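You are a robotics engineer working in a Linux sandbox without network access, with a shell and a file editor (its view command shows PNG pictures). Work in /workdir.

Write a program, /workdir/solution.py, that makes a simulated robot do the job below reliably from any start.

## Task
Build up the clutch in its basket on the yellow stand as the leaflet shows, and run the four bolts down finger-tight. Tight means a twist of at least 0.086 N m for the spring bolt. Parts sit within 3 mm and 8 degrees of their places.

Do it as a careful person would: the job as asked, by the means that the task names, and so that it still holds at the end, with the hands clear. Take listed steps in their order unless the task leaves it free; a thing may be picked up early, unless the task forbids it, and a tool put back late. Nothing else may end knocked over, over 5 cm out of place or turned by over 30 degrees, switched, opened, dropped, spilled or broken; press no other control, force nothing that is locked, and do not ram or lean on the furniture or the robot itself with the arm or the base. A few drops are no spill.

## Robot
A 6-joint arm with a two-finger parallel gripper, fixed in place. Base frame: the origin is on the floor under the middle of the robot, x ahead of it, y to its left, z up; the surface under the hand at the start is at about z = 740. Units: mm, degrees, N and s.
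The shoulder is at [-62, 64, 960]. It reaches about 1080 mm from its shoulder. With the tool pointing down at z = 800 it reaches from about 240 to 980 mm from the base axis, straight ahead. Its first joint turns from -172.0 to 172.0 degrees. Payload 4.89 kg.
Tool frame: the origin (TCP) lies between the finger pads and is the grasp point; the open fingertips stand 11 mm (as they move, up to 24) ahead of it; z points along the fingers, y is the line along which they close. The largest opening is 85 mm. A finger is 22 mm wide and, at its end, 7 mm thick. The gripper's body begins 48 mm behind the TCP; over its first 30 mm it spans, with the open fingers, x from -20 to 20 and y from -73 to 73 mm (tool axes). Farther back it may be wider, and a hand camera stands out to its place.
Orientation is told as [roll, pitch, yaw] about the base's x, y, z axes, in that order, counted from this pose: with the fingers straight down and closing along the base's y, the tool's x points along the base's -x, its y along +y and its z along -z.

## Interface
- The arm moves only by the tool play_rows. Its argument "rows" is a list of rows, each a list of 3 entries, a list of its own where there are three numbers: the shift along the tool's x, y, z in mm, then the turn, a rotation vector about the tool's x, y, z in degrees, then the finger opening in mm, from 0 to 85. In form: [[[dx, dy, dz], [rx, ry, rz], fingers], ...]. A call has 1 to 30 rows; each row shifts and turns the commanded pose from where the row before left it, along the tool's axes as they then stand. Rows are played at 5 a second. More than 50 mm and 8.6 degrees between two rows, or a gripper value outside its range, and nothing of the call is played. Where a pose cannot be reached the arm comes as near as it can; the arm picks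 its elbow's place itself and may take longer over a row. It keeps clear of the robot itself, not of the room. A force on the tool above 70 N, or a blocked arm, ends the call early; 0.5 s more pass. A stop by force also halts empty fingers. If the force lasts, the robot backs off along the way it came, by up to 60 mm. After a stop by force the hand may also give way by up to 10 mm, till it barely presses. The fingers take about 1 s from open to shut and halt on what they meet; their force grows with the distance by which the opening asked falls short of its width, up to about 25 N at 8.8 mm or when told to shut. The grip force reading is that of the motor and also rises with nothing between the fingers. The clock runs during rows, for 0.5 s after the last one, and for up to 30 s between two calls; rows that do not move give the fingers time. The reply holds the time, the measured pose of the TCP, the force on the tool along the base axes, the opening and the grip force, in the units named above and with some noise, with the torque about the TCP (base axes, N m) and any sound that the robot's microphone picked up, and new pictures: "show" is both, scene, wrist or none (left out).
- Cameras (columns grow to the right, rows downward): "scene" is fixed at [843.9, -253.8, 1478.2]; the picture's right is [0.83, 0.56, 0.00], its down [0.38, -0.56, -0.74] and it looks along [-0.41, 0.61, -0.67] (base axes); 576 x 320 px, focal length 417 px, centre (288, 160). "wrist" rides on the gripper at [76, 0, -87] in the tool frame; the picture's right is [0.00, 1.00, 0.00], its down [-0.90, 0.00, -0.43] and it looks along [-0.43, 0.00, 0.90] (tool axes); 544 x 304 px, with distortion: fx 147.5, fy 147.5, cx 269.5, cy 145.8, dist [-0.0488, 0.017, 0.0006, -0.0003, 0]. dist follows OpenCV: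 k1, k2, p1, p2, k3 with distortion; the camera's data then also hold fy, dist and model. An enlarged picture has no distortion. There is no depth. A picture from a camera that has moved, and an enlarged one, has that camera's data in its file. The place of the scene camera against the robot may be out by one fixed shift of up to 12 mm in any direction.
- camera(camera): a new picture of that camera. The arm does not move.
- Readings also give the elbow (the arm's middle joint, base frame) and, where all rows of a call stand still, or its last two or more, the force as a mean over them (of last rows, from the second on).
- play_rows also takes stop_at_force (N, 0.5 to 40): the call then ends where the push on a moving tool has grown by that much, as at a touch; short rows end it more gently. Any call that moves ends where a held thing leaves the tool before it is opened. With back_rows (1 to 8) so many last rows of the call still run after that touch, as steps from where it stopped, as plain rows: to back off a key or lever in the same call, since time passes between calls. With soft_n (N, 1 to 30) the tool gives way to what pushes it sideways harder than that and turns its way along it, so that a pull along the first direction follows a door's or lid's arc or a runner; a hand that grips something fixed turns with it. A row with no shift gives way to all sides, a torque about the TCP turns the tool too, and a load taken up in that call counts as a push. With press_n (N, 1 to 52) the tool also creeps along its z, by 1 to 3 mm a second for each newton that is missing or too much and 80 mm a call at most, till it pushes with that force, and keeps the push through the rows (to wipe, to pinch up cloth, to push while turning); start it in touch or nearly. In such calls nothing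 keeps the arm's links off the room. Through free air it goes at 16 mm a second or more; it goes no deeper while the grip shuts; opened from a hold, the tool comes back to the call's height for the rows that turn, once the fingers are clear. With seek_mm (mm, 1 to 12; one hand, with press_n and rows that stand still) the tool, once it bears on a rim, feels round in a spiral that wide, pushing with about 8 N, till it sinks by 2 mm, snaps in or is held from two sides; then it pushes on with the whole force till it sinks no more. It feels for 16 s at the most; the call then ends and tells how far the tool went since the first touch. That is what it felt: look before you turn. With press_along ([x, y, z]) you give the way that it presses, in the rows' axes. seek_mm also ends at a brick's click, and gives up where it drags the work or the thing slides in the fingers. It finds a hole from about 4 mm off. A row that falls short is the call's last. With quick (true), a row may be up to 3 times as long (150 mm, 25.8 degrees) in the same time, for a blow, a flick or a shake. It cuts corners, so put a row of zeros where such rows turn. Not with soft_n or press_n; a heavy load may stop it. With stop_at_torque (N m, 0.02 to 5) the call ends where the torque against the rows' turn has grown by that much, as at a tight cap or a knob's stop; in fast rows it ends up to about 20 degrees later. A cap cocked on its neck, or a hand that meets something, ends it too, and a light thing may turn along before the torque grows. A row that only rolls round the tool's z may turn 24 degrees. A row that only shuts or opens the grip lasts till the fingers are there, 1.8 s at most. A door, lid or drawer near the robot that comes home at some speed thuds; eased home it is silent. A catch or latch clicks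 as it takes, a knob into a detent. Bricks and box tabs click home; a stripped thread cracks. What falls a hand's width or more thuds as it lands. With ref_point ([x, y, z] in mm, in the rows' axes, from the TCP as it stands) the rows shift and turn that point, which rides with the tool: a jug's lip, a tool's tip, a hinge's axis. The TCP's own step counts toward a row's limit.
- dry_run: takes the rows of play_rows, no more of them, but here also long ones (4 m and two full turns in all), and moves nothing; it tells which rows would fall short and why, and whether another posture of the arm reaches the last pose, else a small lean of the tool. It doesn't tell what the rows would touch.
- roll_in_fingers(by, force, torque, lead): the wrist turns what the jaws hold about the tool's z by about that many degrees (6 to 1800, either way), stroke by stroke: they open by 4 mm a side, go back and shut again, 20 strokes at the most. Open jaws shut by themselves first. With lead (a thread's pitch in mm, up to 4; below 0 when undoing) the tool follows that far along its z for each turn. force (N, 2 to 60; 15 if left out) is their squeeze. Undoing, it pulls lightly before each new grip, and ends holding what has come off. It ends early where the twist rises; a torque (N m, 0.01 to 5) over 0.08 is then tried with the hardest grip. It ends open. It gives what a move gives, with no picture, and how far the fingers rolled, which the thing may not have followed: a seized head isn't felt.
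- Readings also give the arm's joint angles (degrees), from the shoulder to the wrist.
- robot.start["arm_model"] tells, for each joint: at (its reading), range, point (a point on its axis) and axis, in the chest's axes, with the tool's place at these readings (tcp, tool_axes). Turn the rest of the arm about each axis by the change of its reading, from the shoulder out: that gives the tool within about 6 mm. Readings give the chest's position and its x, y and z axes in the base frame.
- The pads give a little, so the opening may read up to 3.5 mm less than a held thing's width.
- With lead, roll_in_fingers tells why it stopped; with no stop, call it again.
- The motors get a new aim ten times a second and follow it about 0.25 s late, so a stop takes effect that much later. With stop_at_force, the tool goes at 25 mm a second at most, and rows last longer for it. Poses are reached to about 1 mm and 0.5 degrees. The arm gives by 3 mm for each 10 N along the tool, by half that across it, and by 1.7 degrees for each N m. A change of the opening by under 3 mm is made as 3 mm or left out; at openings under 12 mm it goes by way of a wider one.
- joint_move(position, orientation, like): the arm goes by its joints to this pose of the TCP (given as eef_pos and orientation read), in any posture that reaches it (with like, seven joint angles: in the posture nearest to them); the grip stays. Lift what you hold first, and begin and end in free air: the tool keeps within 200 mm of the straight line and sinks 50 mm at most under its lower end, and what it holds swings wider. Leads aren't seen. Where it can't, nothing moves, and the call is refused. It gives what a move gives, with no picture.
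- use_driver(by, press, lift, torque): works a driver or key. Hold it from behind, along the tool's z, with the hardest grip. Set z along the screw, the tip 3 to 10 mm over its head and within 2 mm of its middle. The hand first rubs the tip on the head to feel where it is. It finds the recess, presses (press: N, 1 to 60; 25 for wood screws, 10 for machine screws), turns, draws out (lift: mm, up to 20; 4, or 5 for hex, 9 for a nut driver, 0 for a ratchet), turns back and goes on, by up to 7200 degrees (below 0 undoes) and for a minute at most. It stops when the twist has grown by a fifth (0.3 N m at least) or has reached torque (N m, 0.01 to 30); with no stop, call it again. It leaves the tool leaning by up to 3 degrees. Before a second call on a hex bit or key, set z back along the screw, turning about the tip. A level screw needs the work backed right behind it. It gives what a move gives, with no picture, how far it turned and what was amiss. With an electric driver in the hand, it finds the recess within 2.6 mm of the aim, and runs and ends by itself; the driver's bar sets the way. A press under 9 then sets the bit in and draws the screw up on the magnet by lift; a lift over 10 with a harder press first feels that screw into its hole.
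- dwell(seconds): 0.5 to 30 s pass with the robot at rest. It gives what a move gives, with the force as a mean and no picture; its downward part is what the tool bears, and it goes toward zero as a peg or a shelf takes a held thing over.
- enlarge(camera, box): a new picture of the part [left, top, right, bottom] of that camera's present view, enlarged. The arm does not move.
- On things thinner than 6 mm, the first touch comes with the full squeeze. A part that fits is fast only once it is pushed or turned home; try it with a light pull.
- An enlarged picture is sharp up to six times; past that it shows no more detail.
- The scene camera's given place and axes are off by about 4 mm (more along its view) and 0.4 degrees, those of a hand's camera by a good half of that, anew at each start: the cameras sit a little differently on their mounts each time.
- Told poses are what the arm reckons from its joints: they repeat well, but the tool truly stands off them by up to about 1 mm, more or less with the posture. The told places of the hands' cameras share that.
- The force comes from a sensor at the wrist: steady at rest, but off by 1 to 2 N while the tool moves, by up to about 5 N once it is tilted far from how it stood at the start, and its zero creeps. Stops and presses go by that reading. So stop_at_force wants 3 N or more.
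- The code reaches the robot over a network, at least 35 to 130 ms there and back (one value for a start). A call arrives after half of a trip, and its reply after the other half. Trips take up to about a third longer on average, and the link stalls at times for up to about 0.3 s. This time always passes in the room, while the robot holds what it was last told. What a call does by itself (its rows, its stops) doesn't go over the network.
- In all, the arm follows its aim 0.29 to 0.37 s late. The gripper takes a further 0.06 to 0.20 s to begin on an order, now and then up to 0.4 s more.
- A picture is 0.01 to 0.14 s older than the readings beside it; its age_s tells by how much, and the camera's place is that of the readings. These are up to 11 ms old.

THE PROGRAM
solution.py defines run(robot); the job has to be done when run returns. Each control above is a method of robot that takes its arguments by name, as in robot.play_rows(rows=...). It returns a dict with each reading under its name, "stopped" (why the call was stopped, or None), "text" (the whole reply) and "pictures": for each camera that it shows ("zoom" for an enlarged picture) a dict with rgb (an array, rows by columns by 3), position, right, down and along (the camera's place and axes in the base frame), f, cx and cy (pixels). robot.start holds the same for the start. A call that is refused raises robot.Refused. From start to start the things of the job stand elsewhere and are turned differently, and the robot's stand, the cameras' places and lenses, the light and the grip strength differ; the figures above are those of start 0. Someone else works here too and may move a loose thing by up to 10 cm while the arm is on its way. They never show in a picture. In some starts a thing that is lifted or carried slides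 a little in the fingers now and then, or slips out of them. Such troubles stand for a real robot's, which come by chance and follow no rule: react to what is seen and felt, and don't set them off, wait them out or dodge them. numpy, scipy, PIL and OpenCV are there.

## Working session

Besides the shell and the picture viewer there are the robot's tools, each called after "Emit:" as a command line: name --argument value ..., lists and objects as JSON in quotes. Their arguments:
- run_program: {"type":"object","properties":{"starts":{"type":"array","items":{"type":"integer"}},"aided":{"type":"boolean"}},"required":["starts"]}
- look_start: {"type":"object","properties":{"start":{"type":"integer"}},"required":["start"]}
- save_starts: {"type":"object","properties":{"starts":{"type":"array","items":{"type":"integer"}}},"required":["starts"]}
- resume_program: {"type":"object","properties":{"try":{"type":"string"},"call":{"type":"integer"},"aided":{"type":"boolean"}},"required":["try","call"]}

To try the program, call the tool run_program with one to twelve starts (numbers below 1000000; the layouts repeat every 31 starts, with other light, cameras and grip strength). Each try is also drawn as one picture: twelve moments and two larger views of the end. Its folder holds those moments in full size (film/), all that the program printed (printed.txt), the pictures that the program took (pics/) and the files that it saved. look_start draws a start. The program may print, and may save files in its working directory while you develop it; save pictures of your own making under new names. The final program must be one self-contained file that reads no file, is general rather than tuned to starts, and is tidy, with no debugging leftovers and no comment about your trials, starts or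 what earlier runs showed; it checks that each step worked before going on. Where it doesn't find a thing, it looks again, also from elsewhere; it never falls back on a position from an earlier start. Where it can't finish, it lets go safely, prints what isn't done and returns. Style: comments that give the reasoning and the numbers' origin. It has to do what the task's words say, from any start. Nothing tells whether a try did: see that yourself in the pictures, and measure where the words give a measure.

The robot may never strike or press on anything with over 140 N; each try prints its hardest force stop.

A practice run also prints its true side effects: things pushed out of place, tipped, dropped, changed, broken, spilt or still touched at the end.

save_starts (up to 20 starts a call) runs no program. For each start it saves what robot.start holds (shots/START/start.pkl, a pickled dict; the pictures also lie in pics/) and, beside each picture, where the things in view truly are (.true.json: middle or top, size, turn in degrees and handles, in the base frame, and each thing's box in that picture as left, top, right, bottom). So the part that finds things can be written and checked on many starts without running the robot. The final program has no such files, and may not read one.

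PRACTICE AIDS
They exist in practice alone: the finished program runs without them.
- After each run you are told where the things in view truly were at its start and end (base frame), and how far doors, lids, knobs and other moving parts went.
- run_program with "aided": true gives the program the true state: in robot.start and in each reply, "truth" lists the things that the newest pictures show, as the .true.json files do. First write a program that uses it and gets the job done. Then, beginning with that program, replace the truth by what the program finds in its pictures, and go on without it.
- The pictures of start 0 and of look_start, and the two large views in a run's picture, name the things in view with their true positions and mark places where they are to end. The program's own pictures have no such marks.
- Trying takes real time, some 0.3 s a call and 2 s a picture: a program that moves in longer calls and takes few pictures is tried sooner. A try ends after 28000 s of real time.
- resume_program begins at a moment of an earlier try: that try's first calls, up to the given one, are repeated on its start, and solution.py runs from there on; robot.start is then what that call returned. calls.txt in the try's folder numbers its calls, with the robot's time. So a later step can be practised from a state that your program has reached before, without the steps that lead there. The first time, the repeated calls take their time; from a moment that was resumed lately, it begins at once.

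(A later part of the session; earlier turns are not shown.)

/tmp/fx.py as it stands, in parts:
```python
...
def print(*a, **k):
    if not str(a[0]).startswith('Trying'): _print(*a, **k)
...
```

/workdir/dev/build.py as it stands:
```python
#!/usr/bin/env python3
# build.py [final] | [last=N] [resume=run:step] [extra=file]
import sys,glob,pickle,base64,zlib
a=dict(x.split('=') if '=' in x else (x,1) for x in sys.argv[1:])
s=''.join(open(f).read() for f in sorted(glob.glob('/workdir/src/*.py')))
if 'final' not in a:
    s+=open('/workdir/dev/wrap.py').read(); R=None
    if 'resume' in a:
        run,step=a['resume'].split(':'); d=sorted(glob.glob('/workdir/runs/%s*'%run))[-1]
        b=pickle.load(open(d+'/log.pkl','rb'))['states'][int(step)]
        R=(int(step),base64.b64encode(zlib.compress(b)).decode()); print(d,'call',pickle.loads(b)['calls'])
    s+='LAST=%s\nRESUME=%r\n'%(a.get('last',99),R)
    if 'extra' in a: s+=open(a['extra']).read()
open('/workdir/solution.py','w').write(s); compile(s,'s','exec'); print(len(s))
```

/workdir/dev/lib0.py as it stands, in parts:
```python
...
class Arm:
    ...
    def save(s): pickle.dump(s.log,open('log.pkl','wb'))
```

Emit:
run_program --starts '[122,146,124,125,127,129,136,139,143,150]'

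```text
start 122: the program ran to its end; ended at 1974 s after 665 calls; force stops 0; side effects: none; picture: runs/036_start122/film.png
truly, at the start (base frame, mm): clutch basket middle [3.0, 737.0, 766.0], turned -50.0 degrees; thrust washer middle [-129.0, 489.0, 758.0], turned 46.0 degrees; clutch hub middle [12.0, 467.0, 772.0], turned -83.0 degrees; friction plate middle [-128.0, 383.0, 758.0], turned 46.0 degrees; steel plate middle [348.0, 864.0, 758.0], turned 45.0 degrees; friction plate middle [-235.0, 488.0, 758.0], turned 46.0 degrees; steel plate middle [242.0, 970.0, 758.0], turned 45.0 degrees; friction plate middle [-130.0, 596.0, 758.0], turned 46.0 degrees; pressure plate middle [136.0, 864.0, 760.0], turned 45.0 degrees; lifter pin middle [266.0, 837.0, 760.0], turned -155.0 degrees; clutch spring middle [219.0, 817.0, 757.0], turned 86.0 degrees; clutch spring middle [227.0, 747.0, 761.0], turned -43.0 degrees; clutch spring middle [131.0, 552.0, 752.0], turned 128.0 degrees; clutch spring middle [426.0, 907.0, 752.0], turned -89.0 degrees; spring bolt middle [363.0, 959.0, 751.0], turned -16.0 degrees; spring bolt middle [296.0, 743.0, 759.0], turned -2.0 degrees
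truly, at the end (base frame, mm): clutch basket middle [3.0, 737.0, 766.0], turned -50.0 degrees; friction plate middle [4.0, 737.0, 783.0], turned 41.0 degrees; friction plate middle [4.0, 737.0, 778.0], turned 41.0 degrees; pressure plate middle [4.0, 737.0, 796.0], turned 41.0 degrees; lifter pin middle [3.0, 737.0, 806.0], turned -177.0 degrees; clutch spring middle [6.0, 762.0, 805.0], turned -47.0 degrees; clutch spring middle [29.0, 734.0, 805.0], turned -96.0 degrees; clutch spring middle [-21.0, 739.0, 805.0], turned -141.0 degrees; clutch spring middle [2.0, 711.0, 805.0], turned -51.0 degrees; spring bolt middle [-22.0, 739.0, 816.0], turned -17.0 degrees; spring bolt middle [6.0, 763.0, 816.0], turned -118.0 degrees; spring bolt middle [30.0, 734.0, 816.0], turned -89.0 degrees; spring bolt middle [1.0, 711.0, 816.0], turned -166.0 degrees; leaflet middle [-198.0, 846.0, 873.0], turned 49.0 degrees; parts board middle [242.0, 864.0, 752.0], turned 45.0 degrees; parts board middle [-129.0, 489.0, 750.0], turned 46.0 degrees

start 146: the program ran to its end; ended at 2038 s after 674 calls; force stops 0; side effects: none; picture: runs/036_start146/film.png
truly, at the start (base frame, mm): clutch basket middle [417.0, 483.0, 766.0], turned -4.0 degrees; thrust washer middle [164.0, 441.0, 758.0], turned -1.0 degrees; clutch hub middle [314.0, 294.0, 772.0], turned -113.0 degrees; friction plate middle [88.0, 367.0, 758.0], turned -1.0 degrees; steel plate middle [757.0, 365.0, 758.0], turned 0.0 degrees; friction plate middle [90.0, 517.0, 758.0], turned -1.0 degrees; steel plate middle [757.0, 515.0, 758.0], turned 0.0 degrees; friction plate middle [240.0, 515.0, 758.0], turned -1.0 degrees; pressure plate middle [607.0, 515.0, 760.0], turned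 0.0 degrees; lifter pin middle [858.0, 354.0, 748.0], turned 110.0 degrees; clutch spring middle [681.0, 492.0, 761.0], turned 98.0 degrees; clutch spring middle [539.0, 291.0, 761.0], turned 79.0 degrees; clutch spring middle [427.0, 282.0, 752.0], turned 10.0 degrees; clutch spring middle [688.0, 266.0, 748.0], turned -167.0 degrees; spring bolt middle [661.0, 392.0, 759.0], turned -98.0 degrees; spring bolt middle [607.0, 413.0, 764.0], turned 0.0 degrees
truly, at the end (base frame, mm): clutch basket middle [417.0, 483.0, 766.0], turned -4.0 degrees; friction plate middle [417.0, 483.0, 783.0], turned -3.0 degrees; pressure plate middle [417.0, 482.0, 796.0], turned -4.0 degrees; lifter pin middle [417.0, 483.0, 806.0], turned 141.0 degrees; clutch spring middle [437.0, 500.0, 805.0], turned 130.0 degrees; clutch spring middle [435.0, 463.0, 805.0], turned -13.0 degrees; clutch spring middle [398.0, 465.0, 805.0], turned 42.0 degrees; clutch spring middle [400.0, 503.0, 805.0], turned -139.0 degrees; spring bolt middle [398.0, 466.0, 816.0], turned 108.0 degrees; spring bolt middle [437.0, 500.0, 816.0], turned 9.0 degrees; spring bolt middle [434.0, 463.0, 816.0], turned -63.0 degrees; spring bolt middle [401.0, 502.0, 816.0], turned -121.0 degrees; leaflet middle [398.0, 777.0, 873.0], turned -15.0 degrees; parts board middle [164.0, 441.0, 750.0], turned -1.0 degrees; parts board middle [682.0, 440.0, 752.0], turned 0.0 degrees
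Trying again: the spring does not go on.

start 124: the program ran to its end; ended at 1879 s after 649 calls; force stops 0; side effects: none; picture: runs/036_start124/film.png
truly, at the start (base frame, mm): clutch basket middle [420.0, 370.0, 766.0], turned 0.0 degrees; thrust washer middle [173.0, 319.0, 758.0], turned -1.0 degrees; clutch hub middle [281.0, 186.0, 772.0], turned -67.0 degrees; friction plate middle [96.0, 246.0, 758.0], turned -1.0 degrees; steel plate middle [757.0, 265.0, 758.0], turned 0.0 degrees; friction plate middle [99.0, 396.0, 758.0], turned -1.0 degrees; steel plate middle [757.0, 415.0, 758.0], turned 0.0 degrees; friction plate middle [249.0, 392.0, 758.0], turned -1.0 degrees; pressure plate middle [629.0, 400.0, 760.0], turned -83.0 degrees; lifter pin middle [665.0, 222.0, 760.0], turned 164.0 degrees; clutch spring middle [639.0, 314.0, 761.0], turned 112.0 degrees; clutch spring middle [470.0, 260.0, 752.0], turned 59.0 degrees; clutch spring middle [464.0, 491.0, 752.0], turned 99.0 degrees; clutch spring middle [680.0, 165.0, 748.0], turned -172.0 degrees; spring bolt middle [655.0, 265.0, 764.0], turned 0.0 degrees; spring bolt middle [607.0, 313.0, 764.0], turned 0.0 degrees
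truly, at the end (base frame, mm): clutch basket middle [420.0, 370.0, 766.0], turned 0.0 degrees; friction plate middle [420.0, 370.0, 783.0], turned 0.0 degrees; pressure plate middle [420.0, 370.0, 796.0], turned -90.0 degrees; lifter pin middle [420.0, 371.0, 806.0], turned 144.0 degrees; clutch spring middle [401.0, 388.0, 805.0], turned 22.0 degrees; clutch spring middle [402.0, 352.0, 805.0], turned 90.0 degrees; clutch spring middle [438.0, 352.0, 805.0], turned 8.0 degrees; clutch spring middle [438.0, 389.0, 805.0], turned 107.0 degrees; spring bolt middle [401.0, 388.0, 816.0], turned -62.0 degrees; spring bolt middle [401.0, 351.0, 816.0], turned 43.0 degrees; spring bolt middle [438.0, 351.0, 816.0], turned 66.0 degrees; spring bolt middle [438.0, 388.0, 816.0], turned -171.0 degrees; leaflet middle [436.0, 652.0, 873.0], turned -12.0 degrees; parts board middle [682.0, 340.0, 752.0], turned 0.0 degrees; parts board middle [173.0, 319.0, 750.0], turned -1.0 degrees
Trying again: the part slipped out of the fingers.
Trying again: the part slipped out of the fingers.
Trying again: no bolt is where one was seen.

start 125: the program ran to its end; ended at 1946 s after 636 calls; force stops 0; side effects: none; picture: runs/036_start125/film.png
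truly, at the start (base frame, mm): clutch basket middle [414.0, 518.0, 766.0], turned -9.0 degrees; thrust washer middle [142.0, 426.0, 758.0], turned 2.0 degrees; clutch hub middle [220.0, 353.0, 772.0], turned 2.0 degrees; friction plate middle [70.0, 349.0, 758.0], turned 2.0 degrees; steel plate middle [757.0, 365.0, 758.0], turned 0.0 degrees; friction plate middle [65.0, 499.0, 758.0], turned 2.0 degrees; steel plate middle [757.0, 515.0, 758.0], turned 0.0 degrees; friction plate middle [215.0, 503.0, 758.0], turned 2.0 degrees; pressure plate middle [607.0, 515.0, 760.0], turned 0.0 degrees; lifter pin middle [601.0, 281.0, 751.0], turned 8.0 degrees; clutch spring middle [854.0, 429.0, 748.0], turned 94.0 degrees; clutch spring middle [443.0, 319.0, 752.0], turned 24.0 degrees; clutch spring middle [400.0, 330.0, 752.0], turned 94.0 degrees; clutch spring middle [596.0, 400.0, 761.0], turned 36.0 degrees; spring bolt middle [677.0, 482.0, 759.0], turned 134.0 degrees; spring bolt middle [629.0, 352.0, 759.0], turned -35.0 degrees
truly, at the end (base frame, mm): clutch basket middle [414.0, 518.0, 766.0], turned -9.0 degrees; friction plate middle [413.0, 518.0, 783.0], turned -9.0 degrees; pressure plate middle [413.0, 518.0, 796.0], turned 81.0 degrees; lifter pin middle [413.0, 518.0, 806.0], turned 68.0 degrees; clutch spring middle [399.0, 539.0, 805.0], turned -54.0 degrees; clutch spring middle [428.0, 496.0, 804.0], turned 141.0 degrees; clutch spring middle [392.0, 503.0, 805.0], turned 100.0 degrees; clutch spring middle [434.0, 533.0, 805.0], turned 34.0 degrees; spring bolt middle [435.0, 533.0, 816.0], turned 123.0 degrees; spring bolt middle [428.0, 497.0, 815.0], turned -102.0 degrees; spring bolt middle [398.0, 539.0, 815.0], turned -67.0 degrees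; spring bolt middle [392.0, 503.0, 816.0], turned 141.0 degrees; leaflet middle [414.0, 767.0, 873.0], turned 2.0 degrees; parts board middle [682.0, 440.0, 752.0], turned 0.0 degrees; parts board middle [142.0, 426.0, 750.0], turned 2.0 degrees
Trying again: the spring has moved.

start 127: the program ran to its end; ended at 2173 s after 771 calls; force stops 0; side effects: none; picture: runs/036_start127/film.png
truly, at the start (base frame, mm): clutch basket middle [23.0, 633.0, 766.0], turned 42.0 degrees; thrust washer middle [-129.0, 423.0, 758.0], turned 45.0 degrees; clutch hub middle [30.0, 405.0, 772.0], turned -14.0 degrees; friction plate middle [-129.0, 317.0, 758.0], turned 45.0 degrees; steel plate middle [348.0, 793.0, 758.0], turned 45.0 degrees; friction plate middle [-235.0, 423.0, 758.0], turned 45.0 degrees; steel plate middle [242.0, 899.0, 758.0], turned 45.0 degrees; friction plate middle [-129.0, 529.0, 758.0], turned 45.0 degrees; pressure plate middle [136.0, 793.0, 760.0], turned 45.0 degrees; lifter pin middle [242.0, 687.0, 762.0], turned 45.0 degrees; clutch spring middle [170.0, 963.0, 748.0], turned 41.0 degrees; clutch spring middle [115.0, 532.0, 752.0], turned 91.0 degrees; clutch spring middle [171.0, 561.0, 752.0], turned -66.0 degrees; clutch spring middle [324.0, 700.0, 761.0], turned 1.0 degrees; spring bolt middle [284.0, 734.0, 759.0], turned -47.0 degrees; spring bolt middle [382.0, 870.0, 750.0], turned -62.0 degrees
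truly, at the end (base frame, mm): clutch basket middle [23.0, 633.0, 766.0], turned 42.0 degrees; friction plate middle [23.0, 633.0, 783.0], turned -48.0 degrees; pressure plate middle [22.0, 633.0, 796.0], turned 42.0 degrees; lifter pin middle [22.0, 633.0, 806.0], turned 33.0 degrees; clutch spring middle [24.0, 659.0, 805.0], turned 42.0 degrees; clutch spring middle [-3.0, 635.0, 805.0], turned 42.0 degrees; clutch spring middle [48.0, 632.0, 805.0], turned -121.0 degrees; clutch spring middle [21.0, 607.0, 805.0], turned 26.0 degrees; spring bolt middle [25.0, 659.0, 816.0], turned -4.0 degrees; spring bolt middle [-3.0, 635.0, 816.0], turned -15.0 degrees; spring bolt middle [49.0, 632.0, 816.0], turned -71.0 degrees; spring bolt middle [21.0, 608.0, 816.0], turned -85.0 degrees; leaflet middle [-175.0, 785.0, 873.0], turned 49.0 degrees; parts board middle [-129.0, 423.0, 750.0], turned 45.0 degrees; parts board middle [242.0, 793.0, 752.0], turned 45.0 degrees
Trying again: the part slipped out of the fingers.
Trying again: the part slipped out of the fingers.
Trying again: no spring is where one was seen.
Trying again: no spring is where one was seen.
Trying again: no bolt is where one was seen.

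start 129: the program ran to its end; ended at 1882 s after 646 calls; force stops 0; side effects: none; picture: runs/036_start129/film.png
truly, at the start (base frame, mm): clutch basket middle [414.0, 402.0, 766.0], turned -10.0 degrees; thrust washer middle [150.0, 336.0, 758.0], turned -3.0 degrees; clutch hub middle [280.0, 214.0, 772.0], turned -93.0 degrees; friction plate middle [71.0, 265.0, 758.0], turned -3.0 degrees; steel plate middle [784.0, 276.0, 758.0], turned 3.0 degrees; friction plate middle [79.0, 415.0, 758.0], turned -3.0 degrees; steel plate middle [777.0, 426.0, 758.0], turned 3.0 degrees; friction plate middle [229.0, 407.0, 758.0], turned -3.0 degrees; pressure plate middle [627.0, 419.0, 760.0], turned 3.0 degrees; lifter pin middle [712.0, 232.0, 760.0], turned -6.0 degrees; clutch spring middle [724.0, 176.0, 748.0], turned 9.0 degrees; clutch spring middle [421.0, 219.0, 752.0], turned -113.0 degrees; clutch spring middle [380.0, 232.0, 752.0], turned 40.0 degrees; clutch spring middle [657.0, 205.0, 761.0], turned 96.0 degrees; spring bolt middle [682.0, 272.0, 764.0], turned 3.0 degrees; spring bolt middle [632.0, 317.0, 764.0], turned 3.0 degrees
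truly, at the end (base frame, mm): clutch basket middle [414.0, 402.0, 766.0], turned -10.0 degrees; friction plate middle [414.0, 402.0, 783.0], turned 80.0 degrees; pressure plate middle [413.0, 402.0, 796.0], turned -9.0 degrees; lifter pin middle [413.0, 402.0, 806.0], turned -31.0 degrees; clutch spring middle [434.0, 417.0, 805.0], turned -39.0 degrees; clutch spring middle [399.0, 422.0, 805.0], turned -9.0 degrees; clutch spring middle [428.0, 380.0, 805.0], turned -29.0 degrees; clutch spring middle [393.0, 386.0, 805.0], turned 148.0 degrees; spring bolt middle [393.0, 387.0, 816.0], turned -28.0 degrees; spring bolt middle [435.0, 417.0, 816.0], turned 65.0 degrees; spring bolt middle [399.0, 423.0, 816.0], turned -76.0 degrees; spring bolt middle [429.0, 381.0, 816.0], turned -51.0 degrees; leaflet middle [434.0, 672.0, 873.0], turned -6.0 degrees; parts board middle [150.0, 336.0, 750.0], turned -3.0 degrees; parts board middle [706.0, 348.0, 752.0], turned 3.0 degrees
Trying again: the spring has moved.
Trying again: the bolt is not seen in its place.

start 136: the program ran to its end; ended at 1866 s after 624 calls; force stops 0; side effects: none; picture: runs/036_start136/film.png
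truly, at the start (base frame, mm): clutch basket middle [57.0, 602.0, 766.0], turned 148.0 degrees; clutch hub middle [-14.0, 398.0, 772.0], turned 45.0 degrees; friction plate middle [-120.0, 292.0, 758.0], turned 45.0 degrees; steel plate middle [343.0, 810.0, 758.0], turned 48.0 degrees; friction plate middle [-226.0, 398.0, 758.0], turned 45.0 degrees; steel plate middle [232.0, 911.0, 758.0], turned 48.0 degrees; friction plate middle [-120.0, 504.0, 758.0], turned 45.0 degrees; pressure plate middle [151.0, 787.0, 760.0], turned 140.0 degrees; clutch spring middle [401.0, 877.0, 748.0], turned -50.0 degrees; clutch spring middle [196.0, 564.0, 752.0], turned 126.0 degrees; clutch spring middle [270.0, 599.0, 748.0], turned -117.0 degrees; clutch spring middle [401.0, 738.0, 748.0], turned 40.0 degrees; spring bolt middle [274.0, 735.0, 764.0], turned 48.0 degrees; spring bolt middle [206.0, 732.0, 764.0], turned 48.0 degrees; spring bolt middle [190.0, 650.0, 759.0], turned 106.0 degrees; spring bolt middle [277.0, 667.0, 764.0], turned 48.0 degrees
truly, at the end (base frame, mm): clutch basket middle [57.0, 602.0, 766.0], turned 147.0 degrees; friction plate middle [57.0, 601.0, 783.0], turned -32.0 degrees; friction plate middle [57.0, 601.0, 778.0], turned -32.0 degrees; pressure plate middle [57.0, 602.0, 796.0], turned 148.0 degrees; lifter pin middle [57.0, 601.0, 806.0], turned -178.0 degrees; clutch spring middle [82.0, 607.0, 805.0], turned -122.0 degrees; clutch spring middle [32.0, 595.0, 805.0], turned 81.0 degrees; clutch spring middle [51.0, 626.0, 805.0], turned -34.0 degrees; spring bolt middle [51.0, 627.0, 816.0], turned 136.0 degrees; spring bolt middle [63.0, 576.0, 816.0], turned 56.0 degrees; spring bolt middle [82.0, 607.0, 816.0], turned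 125.0 degrees; spring bolt middle [32.0, 596.0, 816.0], turned 3.0 degrees; leaflet middle [-185.0, 849.0, 873.0], turned 50.0 degrees; parts board middle [236.0, 805.0, 752.0], turned 48.0 degrees; parts board middle [-120.0, 398.0, 750.0], turned 45.0 degrees
Trying again: the part slipped out of the fingers.

start 139: the program ran to its end; ended at 1885 s after 654 calls; force stops 1, the hardest at 70 N; side effects: none; picture: runs/036_start139/film.png
truly, at the start (base frame, mm): clutch basket middle [379.0, 412.0, 766.0], turned 2.0 degrees; thrust washer middle [94.0, 385.0, 758.0], turned 3.0 degrees; clutch hub middle [200.0, 304.0, 772.0], turned -111.0 degrees; friction plate middle [23.0, 306.0, 758.0], turned 3.0 degrees; steel plate middle [707.0, 315.0, 758.0], turned 0.0 degrees; friction plate middle [15.0, 456.0, 758.0], turned 3.0 degrees; steel plate middle [707.0, 465.0, 758.0], turned 0.0 degrees; friction plate middle [165.0, 464.0, 758.0], turned 3.0 degrees; pressure plate middle [557.0, 465.0, 760.0], turned 0.0 degrees; lifter pin middle [786.0, 444.0, 751.0], turned -105.0 degrees; clutch spring middle [613.0, 384.0, 761.0], turned -32.0 degrees; clutch spring middle [503.0, 250.0, 761.0], turned -173.0 degrees; clutch spring middle [493.0, 294.0, 761.0], turned 57.0 degrees; clutch spring middle [556.0, 283.0, 761.0], turned -49.0 degrees; spring bolt middle [605.0, 315.0, 764.0], turned 0.0 degrees; spring bolt middle [749.0, 237.0, 751.0], turned -90.0 degrees
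truly, at the end (base frame, mm): clutch basket middle [379.0, 412.0, 766.0], turned 2.0 degrees; friction plate middle [379.0, 412.0, 783.0], turned -87.0 degrees; pressure plate middle [379.0, 412.0, 796.0], turned 2.0 degrees; lifter pin middle [379.0, 412.0, 806.0], turned -117.0 degrees; clutch spring middle [397.0, 431.0, 805.0], turned 5.0 degrees; clutch spring middle [362.0, 393.0, 805.0], turned -150.0 degrees; clutch spring middle [360.0, 430.0, 805.0], turned -11.0 degrees; clutch spring middle [398.0, 395.0, 805.0], turned -178.0 degrees; spring bolt middle [398.0, 394.0, 816.0], turned -102.0 degrees; spring bolt middle [397.0, 431.0, 816.0], turned -98.0 degrees; spring bolt middle [362.0, 393.0, 816.0], turned 49.0 degrees; spring bolt middle [360.0, 429.0, 816.0], turned 122.0 degrees; leaflet middle [337.0, 675.0, 873.0], turned 4.0 degrees; parts board middle [632.0, 390.0, 752.0], turned 0.0 degrees; parts board middle [94.0, 385.0, 750.0], turned 3.0 degrees
Trying again: the part slipped out of the fingers.
Trying again: there is no room to grip the thrust washer.
Trying again: the part slipped out of the fingers.

start 143: the program ran to its end; ended at 1769 s after 579 calls; force stops 0; side effects: none; picture: runs/036_start143/film.png
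truly, at the start (base frame, mm): clutch basket middle [-9.0, 684.0, 766.0], turned -52.0 degrees; thrust washer middle [-143.0, 402.0, 758.0], turned 47.0 degrees; clutch hub middle [7.0, 380.0, 772.0], turned -81.0 degrees; friction plate middle [-139.0, 296.0, 758.0], turned 47.0 degrees; steel plate middle [348.0, 793.0, 758.0], turned 45.0 degrees; friction plate middle [-249.0, 398.0, 758.0], turned 47.0 degrees; steel plate middle [242.0, 899.0, 758.0], turned 45.0 degrees; friction plate middle [-147.0, 508.0, 758.0], turned 47.0 degrees; pressure plate middle [136.0, 793.0, 760.0], turned 45.0 degrees; lifter pin middle [261.0, 711.0, 760.0], turned 73.0 degrees; clutch spring middle [242.0, 755.0, 761.0], turned 45.0 degrees; clutch spring middle [159.0, 578.0, 752.0], turned 28.0 degrees; clutch spring middle [184.0, 519.0, 752.0], turned 45.0 degrees; clutch spring middle [313.0, 711.0, 761.0], turned 92.0 degrees; spring bolt middle [312.0, 662.0, 759.0], turned -49.0 degrees; spring bolt middle [208.0, 721.0, 764.0], turned 45.0 degrees
truly, at the end (base frame, mm): clutch basket middle [-9.0, 684.0, 766.0], turned -52.0 degrees; friction plate middle [-10.0, 684.0, 783.0], turned 39.0 degrees; pressure plate middle [-10.0, 684.0, 796.0], turned 129.0 degrees; lifter pin middle [-11.0, 684.0, 806.0], turned 157.0 degrees; clutch spring middle [16.0, 681.0, 805.0], turned -51.0 degrees; clutch spring middle [-35.0, 687.0, 805.0], turned 120.0 degrees; clutch spring middle [-13.0, 658.0, 805.0], turned 74.0 degrees; clutch spring middle [-7.0, 709.0, 805.0], turned 84.0 degrees; spring bolt middle [-35.0, 687.0, 816.0], turned -38.0 degrees; spring bolt middle [-7.0, 709.0, 816.0], turned 21.0 degrees; spring bolt middle [16.0, 681.0, 816.0], turned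 -94.0 degrees; spring bolt middle [-13.0, 658.0, 816.0], turned 80.0 degrees; leaflet middle [-173.0, 856.0, 873.0], turned 44.0 degrees; parts board middle [242.0, 793.0, 752.0], turned 45.0 degrees; parts board middle [-143.0, 402.0, 750.0], turned 47.0 degrees
Trying again: the part slipped out of the fingers.

start 150: the program ran to its end; ended at 2134 s after 766 calls; force stops 0; side effects: none; picture: runs/036_start150/film.png
truly, at the start (base frame, mm): clutch basket middle [474.0, 383.0, 766.0], turned -172.0 degrees; thrust washer middle [185.0, 374.0, 758.0], turned 0.0 degrees; clutch hub middle [271.0, 262.0, 772.0], turned 96.0 degrees; friction plate middle [110.0, 299.0, 758.0], turned 0.0 degrees; steel plate middle [807.0, 315.0, 758.0], turned 0.0 degrees; friction plate middle [110.0, 449.0, 758.0], turned 0.0 degrees; steel plate middle [807.0, 465.0, 758.0], turned 0.0 degrees; friction plate middle [260.0, 449.0, 758.0], turned 0.0 degrees; pressure plate middle [671.0, 468.0, 760.0], turned 25.0 degrees; lifter pin middle [889.0, 494.0, 751.0], turned 86.0 degrees; clutch spring middle [898.0, 387.0, 748.0], turned 93.0 degrees; clutch spring middle [625.0, 306.0, 761.0], turned -60.0 degrees; clutch spring middle [489.0, 538.0, 752.0], turned 33.0 degrees; clutch spring middle [717.0, 214.0, 748.0], turned 95.0 degrees; spring bolt middle [718.0, 267.0, 759.0], turned -22.0 degrees; spring bolt middle [886.0, 282.0, 751.0], turned -60.0 degrees
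truly, at the end (base frame, mm): clutch basket middle [474.0, 383.0, 766.0], turned -172.0 degrees; friction plate middle [474.0, 383.0, 783.0], turned -127.0 degrees; pressure plate middle [473.0, 383.0, 796.0], turned 9.0 degrees; lifter pin middle [473.0, 382.0, 806.0], turned 46.0 degrees; clutch spring middle [458.0, 363.0, 805.0], turned -126.0 degrees; clutch spring middle [453.0, 398.0, 805.0], turned -70.0 degrees; clutch spring middle [495.0, 368.0, 805.0], turned -37.0 degrees; clutch spring middle [489.0, 404.0, 805.0], turned -159.0 degrees; spring bolt middle [489.0, 404.0, 816.0], turned -99.0 degrees; spring bolt middle [453.0, 399.0, 816.0], turned -62.0 degrees; spring bolt middle [494.0, 367.0, 816.0], turned -55.0 degrees; spring bolt middle [458.0, 362.0, 816.0], turned 1.0 degrees; parts board middle [732.0, 390.0, 752.0], turned 0.0 degrees; leaflet middle [427.0, 722.0, 873.0], turned 11.0 degrees; parts board middle [185.0, 374.0, 750.0], turned 0.0 degrees
Trying again: the part slipped out of the fingers.
Trying again: the part slipped out of the fingers.
Trying again: the part slipped out of the fingers.
```

View /workdir/runs/036_start136/film.png

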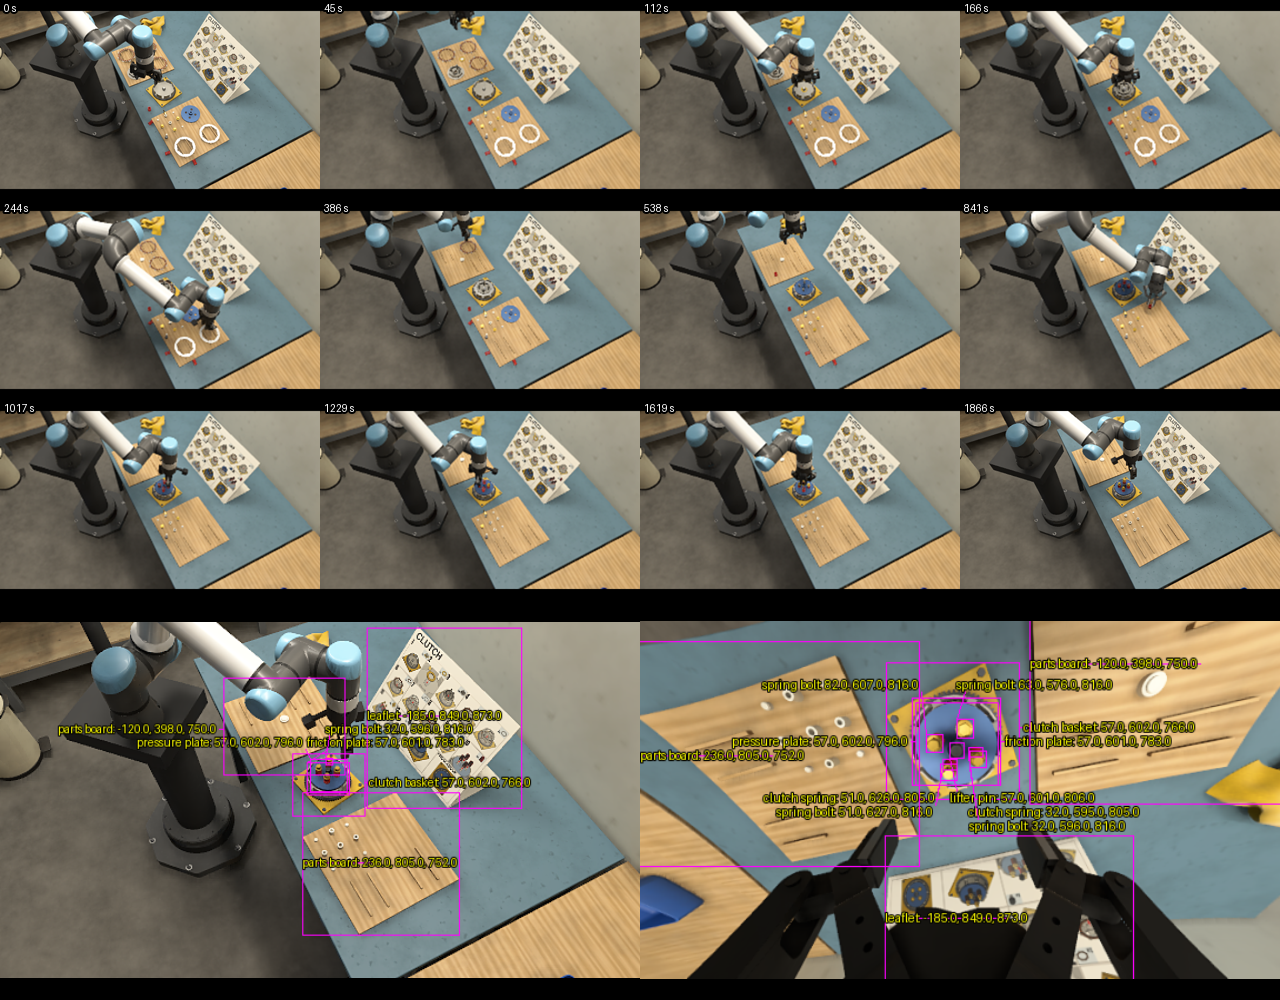

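```bash
cd /workdir && ls runs/036_start139 runs/036_start139/film | head -40; grep -n -i -E "force|stop" runs/036_start139/calls.txt | grep -v -i "stop_at_force" | head; sed -n 1,110p runs/036_start139/calls.txt | cut -c1-200; cat runs/036_start139/printed.txt
```

```text
runs/036_start139:
calls.txt
film
film.png
pics
printed.txt
solution.py

runs/036_start139/film:
00_0s.png
01_51s.png
02_117s.png
03_166s.png
04_276s.png
05_387s.png
06_596s.png
07_830s.png
08_1046s.png
09_1243s.png
10_1600s.png
11_1885s.png
1 1.3 s play_rows
2 4.4 s play_rows
3 4.5 s enlarge
4 4.7 s enlarge
5 7.8 s play_rows
6 7.9 s enlarge
7 12.2 s play_rows
8 12.3 s enlarge
9 19.0 s play_rows
10 19.9 s play_rows
11 20.0 s enlarge
12 23.1 s play_rows
13 23.2 s enlarge
14 27.3 s play_rows
15 27.4 s enlarge
16 30.9 s play_rows
17 34.7 s play_rows
18 37.4 s play_rows
19 37.5 s enlarge
20 43.1 s play_rows
21 43.2 s enlarge
22 43.3 s enlarge
23 47.2 s play_rows
24 47.2 s enlarge
25 47.4 s enlarge
26 51.3 s play_rows
27 51.4 s enlarge
28 51.5 s enlarge
29 55.4 s play_rows
30 55.4 s enlarge
31 55.5 s enlarge
32 68.1 s play_rows
33 68.1 s enlarge
34 70.4 s play_rows
35 70.5 s enlarge
36 72.8 s play_rows
37 72.9 s enlarge
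38 77.8 s play_rows
39 77.9 s enlarge
40 79.8 s play_rows
41 81.1 s play_rows
42 83.6 s play_rows
43 85.5 s play_rows
44 87.8 s play_rows
45 91.4 s play_rows
46 92.7 s play_rows
47 94.0 s play_rows
48 96.5 s play_rows
49 98.8 s play_rows
50 98.9 s enlarge
51 101.2 s play_rows
52 101.2 s enlarge
53 103.6 s play_rows
54 103.6 s enlarge
55 108.6 s play_rows
56 108.7 s enlarge
57 111.0 s play_rows
58 111.1 s enlarge
59 113.4 s play_rows
60 113.5 s enlarge
61 117.2 s play_rows
62 119.0 s play_rows
63 120.9 s play_rows
64 123.6 s play_rows
65 123.7 s enlarge
66 123.9 s enlarge
67 127.3 s play_rows
68 127.4 s enlarge
69 129.8 s play_rows
70 129.8 s enlarge
71 132.1 s play_rows
72 132.2 s enlarge
73 137.4 s play_rows
74 137.5 s enlarge
75 139.8 s play_rows
76 139.9 s enlarge
77 142.2 s play_rows
78 142.4 s enlarge
79 148.8 s play_rows
80 148.9 s enlarge
81 150.9 s play_rows
82 152.2 s play_rows
83 155.4 s play_rows
84 156.8 s play_rows
85 159.1 s play_rows
86 162.8 s play_rows
87 162.8 s enlarge
88 164.8 s play_rows
89 166.1 s play_rows
90 167.4 s play_rows
91 170.6 s play_rows
92 171.9 s play_rows
93 174.2 s play_rows
94 178.7 s play_rows
95 178.8 s enlarge
96 182.8 s play_rows
97 182.9 s enlarge
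98 187.5 s play_rows
99 187.5 s enlarge
100 187.6 s enlarge
101 191.6 s play_rows
102 191.6 s enlarge
103 191.7 s enlarge
104 195.8 s play_rows
105 195.9 s enlarge
106 196.0 s enlarge
107 199.9 s play_rows
108 200.0 s enlarge
109 200.1 s enlarge
110 209.0 s play_rows
Trying again: the part slipped out of the fingers.
Trying again: there is no room to grip the thrust washer.
Trying again: the part slipped out of the fingers.
```

```bash
cd /workdir && ls runs/036_start139/pics | head -70 | tr '\n' ' '; echo; ls runs/036_start136/pics | tail -12; grep -n "def fit_washer" -A45 solution.py
```

```text
000_scene.json 000_scene.png 000_wrist.json 000_wrist.png 003_zoom.json 003_zoom.png 004_zoom.json 004_zoom.png 007_zoom.json 007_zoom.png 009_zoom.json 009_zoom.png 013_zoom.json 013_zoom.png 015_zoom.json 015_zoom.png 018_zoom.json 018_zoom.png 023_zoom.json 023_zoom.png 026_zoom.json 026_zoom.png 027_zoom.json 027_zoom.png 029_zoom.json 029_zoom.png 030_zoom.json 030_zoom.png 033_zoom.json 033_zoom.png 034_zoom.json 034_zoom.png 036_zoom.json 036_zoom.png 037_zoom.json 037_zoom.png 040_zoom.json 040_zoom.png 042_zoom.json 042_zoom.png 044_zoom.json 044_zoom.png 047_zoom.json 047_zoom.png 061_zoom.json 061_zoom.png 063_zoom.json 063_zoom.png 066_zoom.json 066_zoom.png 068_zoom.json 068_zoom.png 071_zoom.json 071_zoom.png 073_zoom.json 073_zoom.png 080_zoom.json 080_zoom.png 081_zoom.json 081_zoom.png 083_zoom.json 083_zoom.png 085_zoom.json 085_zoom.png 088_zoom.json 088_zoom.png 090_zoom.json 090_zoom.png 093_zoom.json 093_zoom.png 
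663_zoom.json
663_zoom.png
665_zoom.json
665_zoom.png
667_zoom.json
667_zoom.png
674_zoom.json
674_zoom.png
681_zoom.json
681_zoom.png
683_zoom.json
683_zoom.png
1929:    def fit_washer(self):
1930-        seat = pose(FLOOR * Z)
1931-        if self.fetch(WASHER, seat):
1932-            # If it catches on the shaft's shoulder, it finds its own way down once it is free.
1933-            drop = drop_height(self.hand.held)
1934-            entry = SHAFT_TOP - FLOOR - drop
1935-            self.hand.insert(turns(shifted(seat, drop * Z), 45), entry, STAND_MARK, 100, slack=entry - 2, beyond=0.0)
1936-            self.hand.let_go()
1937-        self.confirm(WASHER, seat)
1938-
1939-    def fit_hub(self):
1940-        seat = pose((FLOOR + WASHER.height) * Z)
1941-        if self.fetch(HUB, seat):
1942-            self.hand.insert(turns(seat, 90), RIM - seat[2, 3], STAND_MARK, 100, seek=3)
1943-            self.hand.let_go(9)
1944-        self.hub = self.confirm(HUB, seat)
1945-
1946-    def fit_ring(self, kind, height):
1947-        """The fingers don't fit between hub and basket with a ring in them, so it is let go just over
1948-        them, in line with the basket's slots (friction) or the hub's ribs (steel), and slides home."""
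1949-        hand = self.hand
1950-        guide, top = (np.eye(4), self.hub[2, 3] + DRUM_TOP) if kind is FRICTION else (self.hub, RIM)
1951-        seat = level([*guide[:2, 3], height], yaw_of(guide))
1952-        if self.fetch(kind, seat):
1953-            # Turned so that the inner finger comes between two posts.
1954-            turn = -45 * round(bearing(hand.held.H[1, :3]) / 45)
1955-            goal = seat @ level((top + drop_height(hand.held) - height) * Z, turn)
1956-            hand.insert(turns(goal, 90), 4, STAND_MARK, 100, slack=2.5, beyond=0.0)
1957-            hand.let_go(6)
1958-        self.confirm(kind, seat)
1959-
1960-    def fit_plate(self, height):
1961-        seat = level([*self.hub[:2, 3], height], yaw_of(self.hub))
1962-        if self.fetch(PLATE, seat):
1963-            self.hand.insert(turns(seat, 90), self.hub[2, 3] + POST_TOP - height, STAND_MARK, 100, seek=3)
1964-            self.hand.let_go()
1965-        views, stand = self.look_in(PLATE, seat), self.bench.stand
1966-        self.plate = self.confirm(PLATE, seat, views)
1967-        # The hub has some play on its shaft, and the posts may have shifted under the plate.
1968-        posts, _ = fit(views, POST_EDGES, stand @ self.hub, [1, 1, 0.01, 0.01, 0.01, 2], (2, 1, 0.5))
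1969-        self.hub = inverse(stand) @ posts
1970-
1971-    def post_mark(self, post):
1972-        return self.at_post(post, POST_TOP), np.vstack([arc(3.15, 0, 24), arc(4.5, 0, 24)])
1973-
1974-    def fit_spring(self, post):
```

View /workdir/runs/036_start139/film.png

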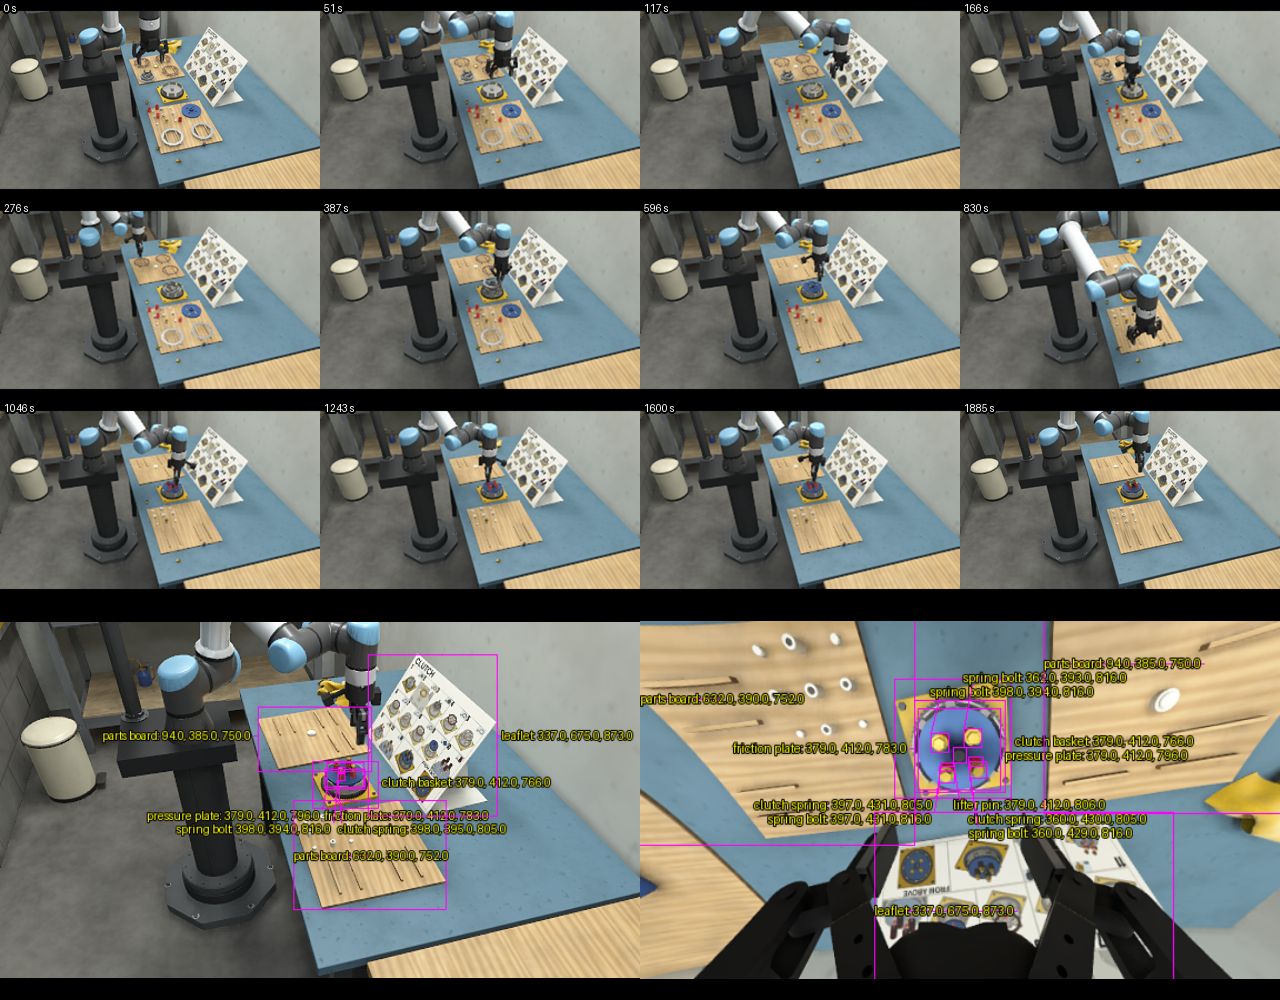

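```bash
cd /workdir && python3 - <<'E'
from PIL import Image, ImageDraw
import glob,os
def sheet(fs,out,cols=4,w=400):
    ims=[Image.open(f).convert('RGB') for f in fs]
    h=int(w*0.75)
    S=Image.new('RGB',(cols*w,((len(ims)+cols-1)//cols)*h))
    for i,(f,im) in enumerate(zip(fs,ims)):
        im.thumbnail((w,h)); ImageDraw.Draw(im).text((4,4),f.split('/')[1][4:]+' '+os.path.basename(f),fill=(255,0,255))
        S.paste(im,((i%cols)*w,(i//cols)*h))
    S.save(out)
fs=sorted(glob.glob('runs/036_start139/pics/*_zoom.png'))
fs=[f for f in fs if 40<=int(os.path.basename(f)[:3])<=122]
print(len(fs))
sheet(fs[:24],'dev/s139.png',cols=5,w=320)
fs=sorted(glob.glob('runs/036_start136/pics/*_zoom.png'))[-6:]
sheet(fs,'dev/s136.png',cols=3,w=450)
E
```

```text
24
```

View /workdir/dev/s139.png

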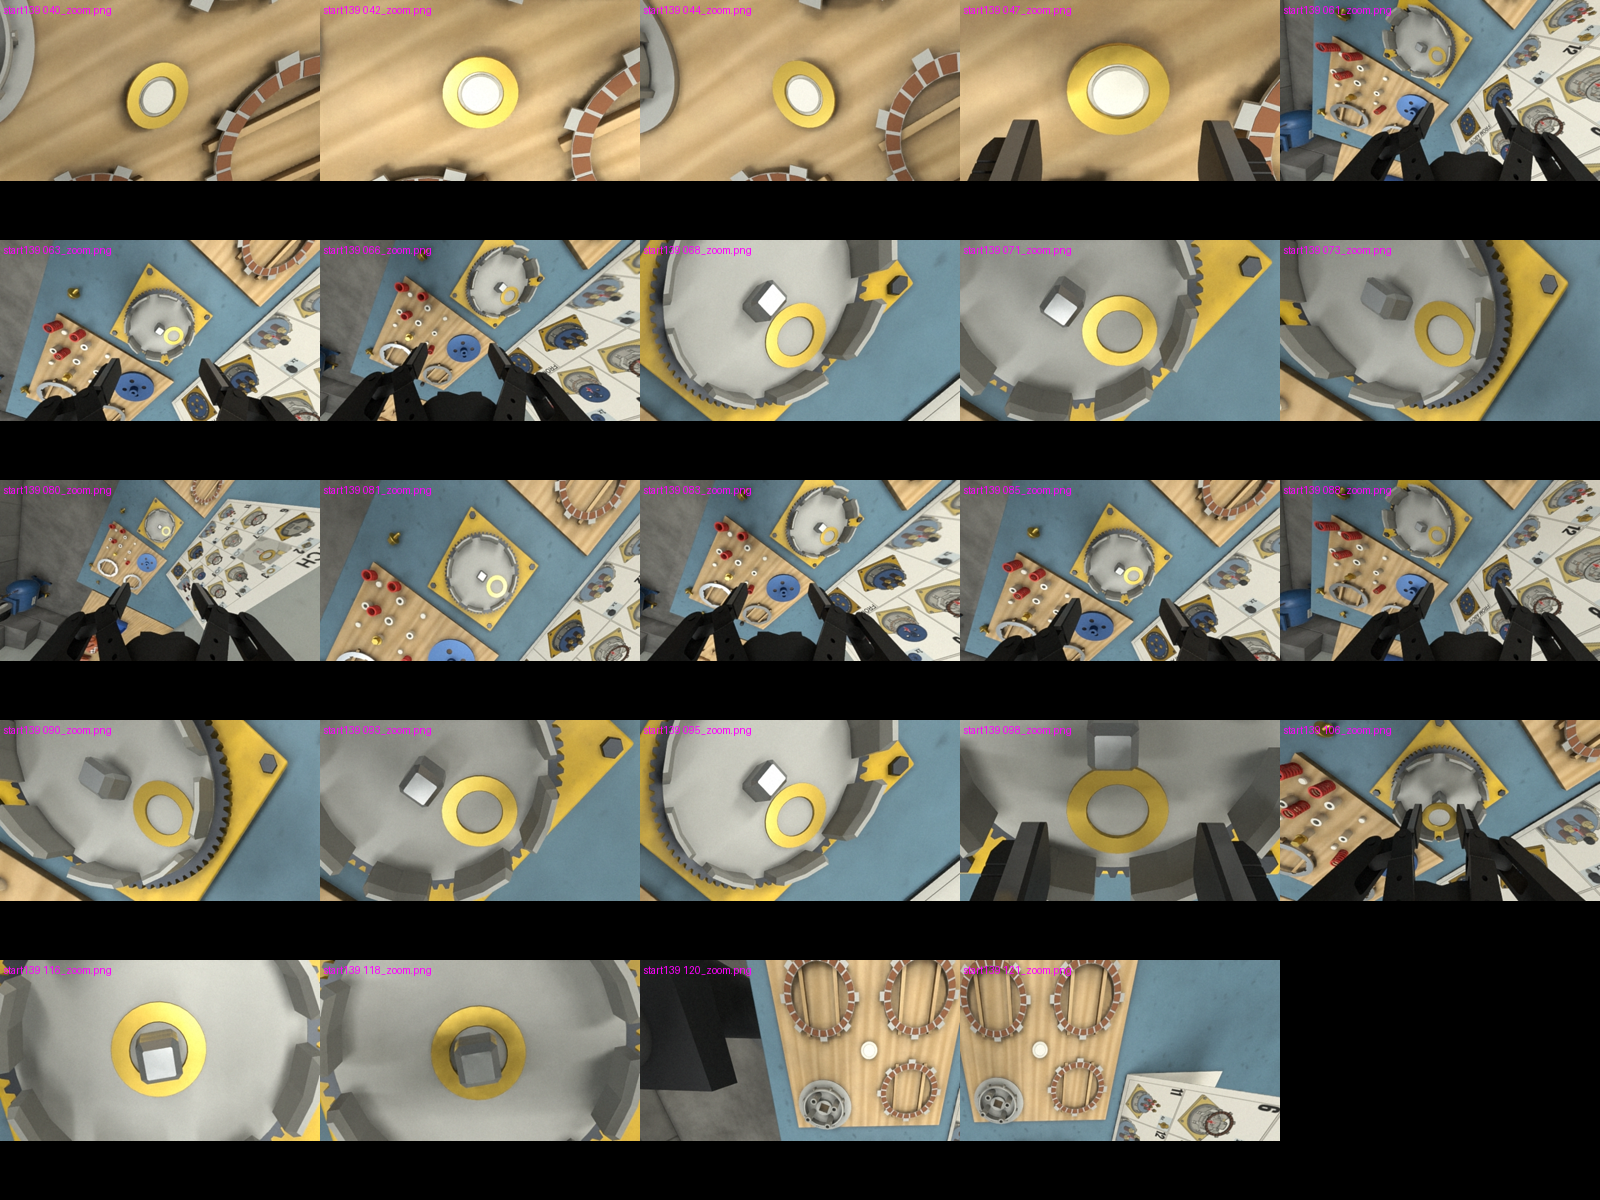

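View /workdir/dev/s136.png

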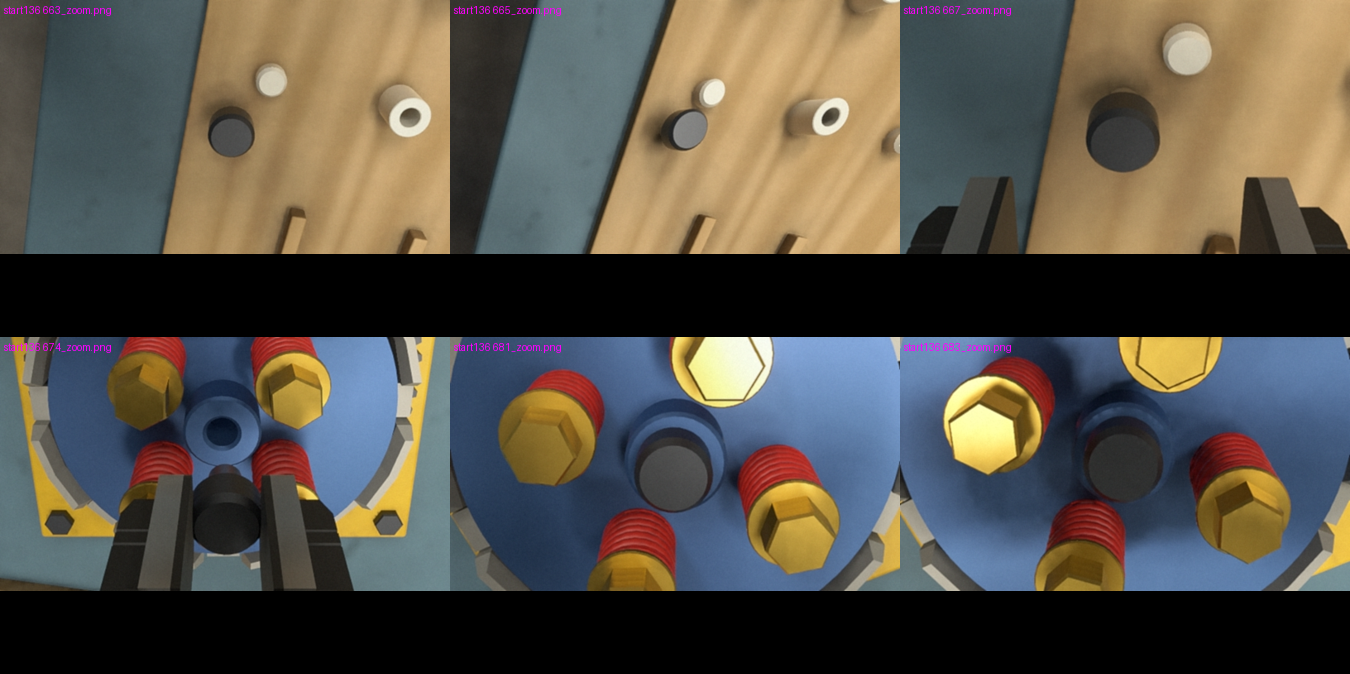

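```bash
cd /workdir && python3 dev/build.py && cat dev/fl.sh && grep -n "stopped" dev/*wrap* dev/build.py 2>/dev/null | head
```

```text
116226
#!/bin/bash
# fl.sh run [from to]: the lines of faulty steps
python3 - "$@" <<'P'
import sys,re
L=open('/workdir/runs/%s/log.txt'%sys.argv[1]).read().split('\n'); steps=[[]]
for l in L:
    if '== STEP' in l: steps.append([])
    steps[-1].append(l)
want=[int(a) for a in sys.argv[2:]]
for s in steps[1:]:
    n=int(re.search(r'STEP (\d+)',s[0])[1])
    if (n in want) if want else any('TROUBLE' in l or 'STOP' in l or 'FAULT' in l for l in s):
        for l in s:
            if any(w in l for w in ('aim off','in hand',' picked','inserted','ROLL','feel','SEEK')) and not want: continue
            l=re.sub(r'np.float\d*|array','',l); l=re.sub(r' +',' ',l); l=re.sub(r'^\[(\d+) \d+\]',r'\1',l)
            if 'injected' in l: continue
            if 'TROUBLE' in l and 'seen in its' not in l and 'moved' not in l: l=l.split('|')[0]
            l=re.sub(r'(\d\d\d)\.\d?',r'\1',l); l=re.sub(r' merit.*','',l); l=re.sub(r' mid \[.*?\]','',l); l=re.sub(r' z\[.*?\]','',l)
            print(l[:170])
P
dev/wrap.py:20:            if name in ('roll_in_fingers',): say('ROLL', r['stopped'], '|', r['eef_pos'], r['wrist_force'], r['wrist_torque'], r['gripper_width'], '|', ' / '.join(l for l in r['text'].split('\n') if not l.startswith(('time','eef','orient','wrist','grip','grasp','joint','elbow','chest','truth')))[:300])
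dev/wrap.py:21:            elif 'seek_mm' in k: say('SEEK', r['stopped'], r['eef_pos'], r['wrist_force'], '|', ' / '.join(l for l in r['text'].split('\n') if not l.startswith(('time','eef','orient','wrist','grip','grasp','joint','elbow','chest','truth','stop','mean')))[:300])
dev/wrap.py:22:            elif r.get('stopped') and ('stop_at_force' not in k or 'left the' in r['stopped']): say('STOPPED', r['stopped'][:60], r['eef_pos'], 'of', len(k.get('rows', ())), 'since pick %.1f' % (Dbg.t-Dbg.tp))
dev/wrap.py:23:            if r.get('stops so far') != Dbg.stops: Dbg.stops=r.get('stops so far') or Dbg.stops; r.get('stops so far') and say('STOPS', Dbg.stops, r['stopped'])
```

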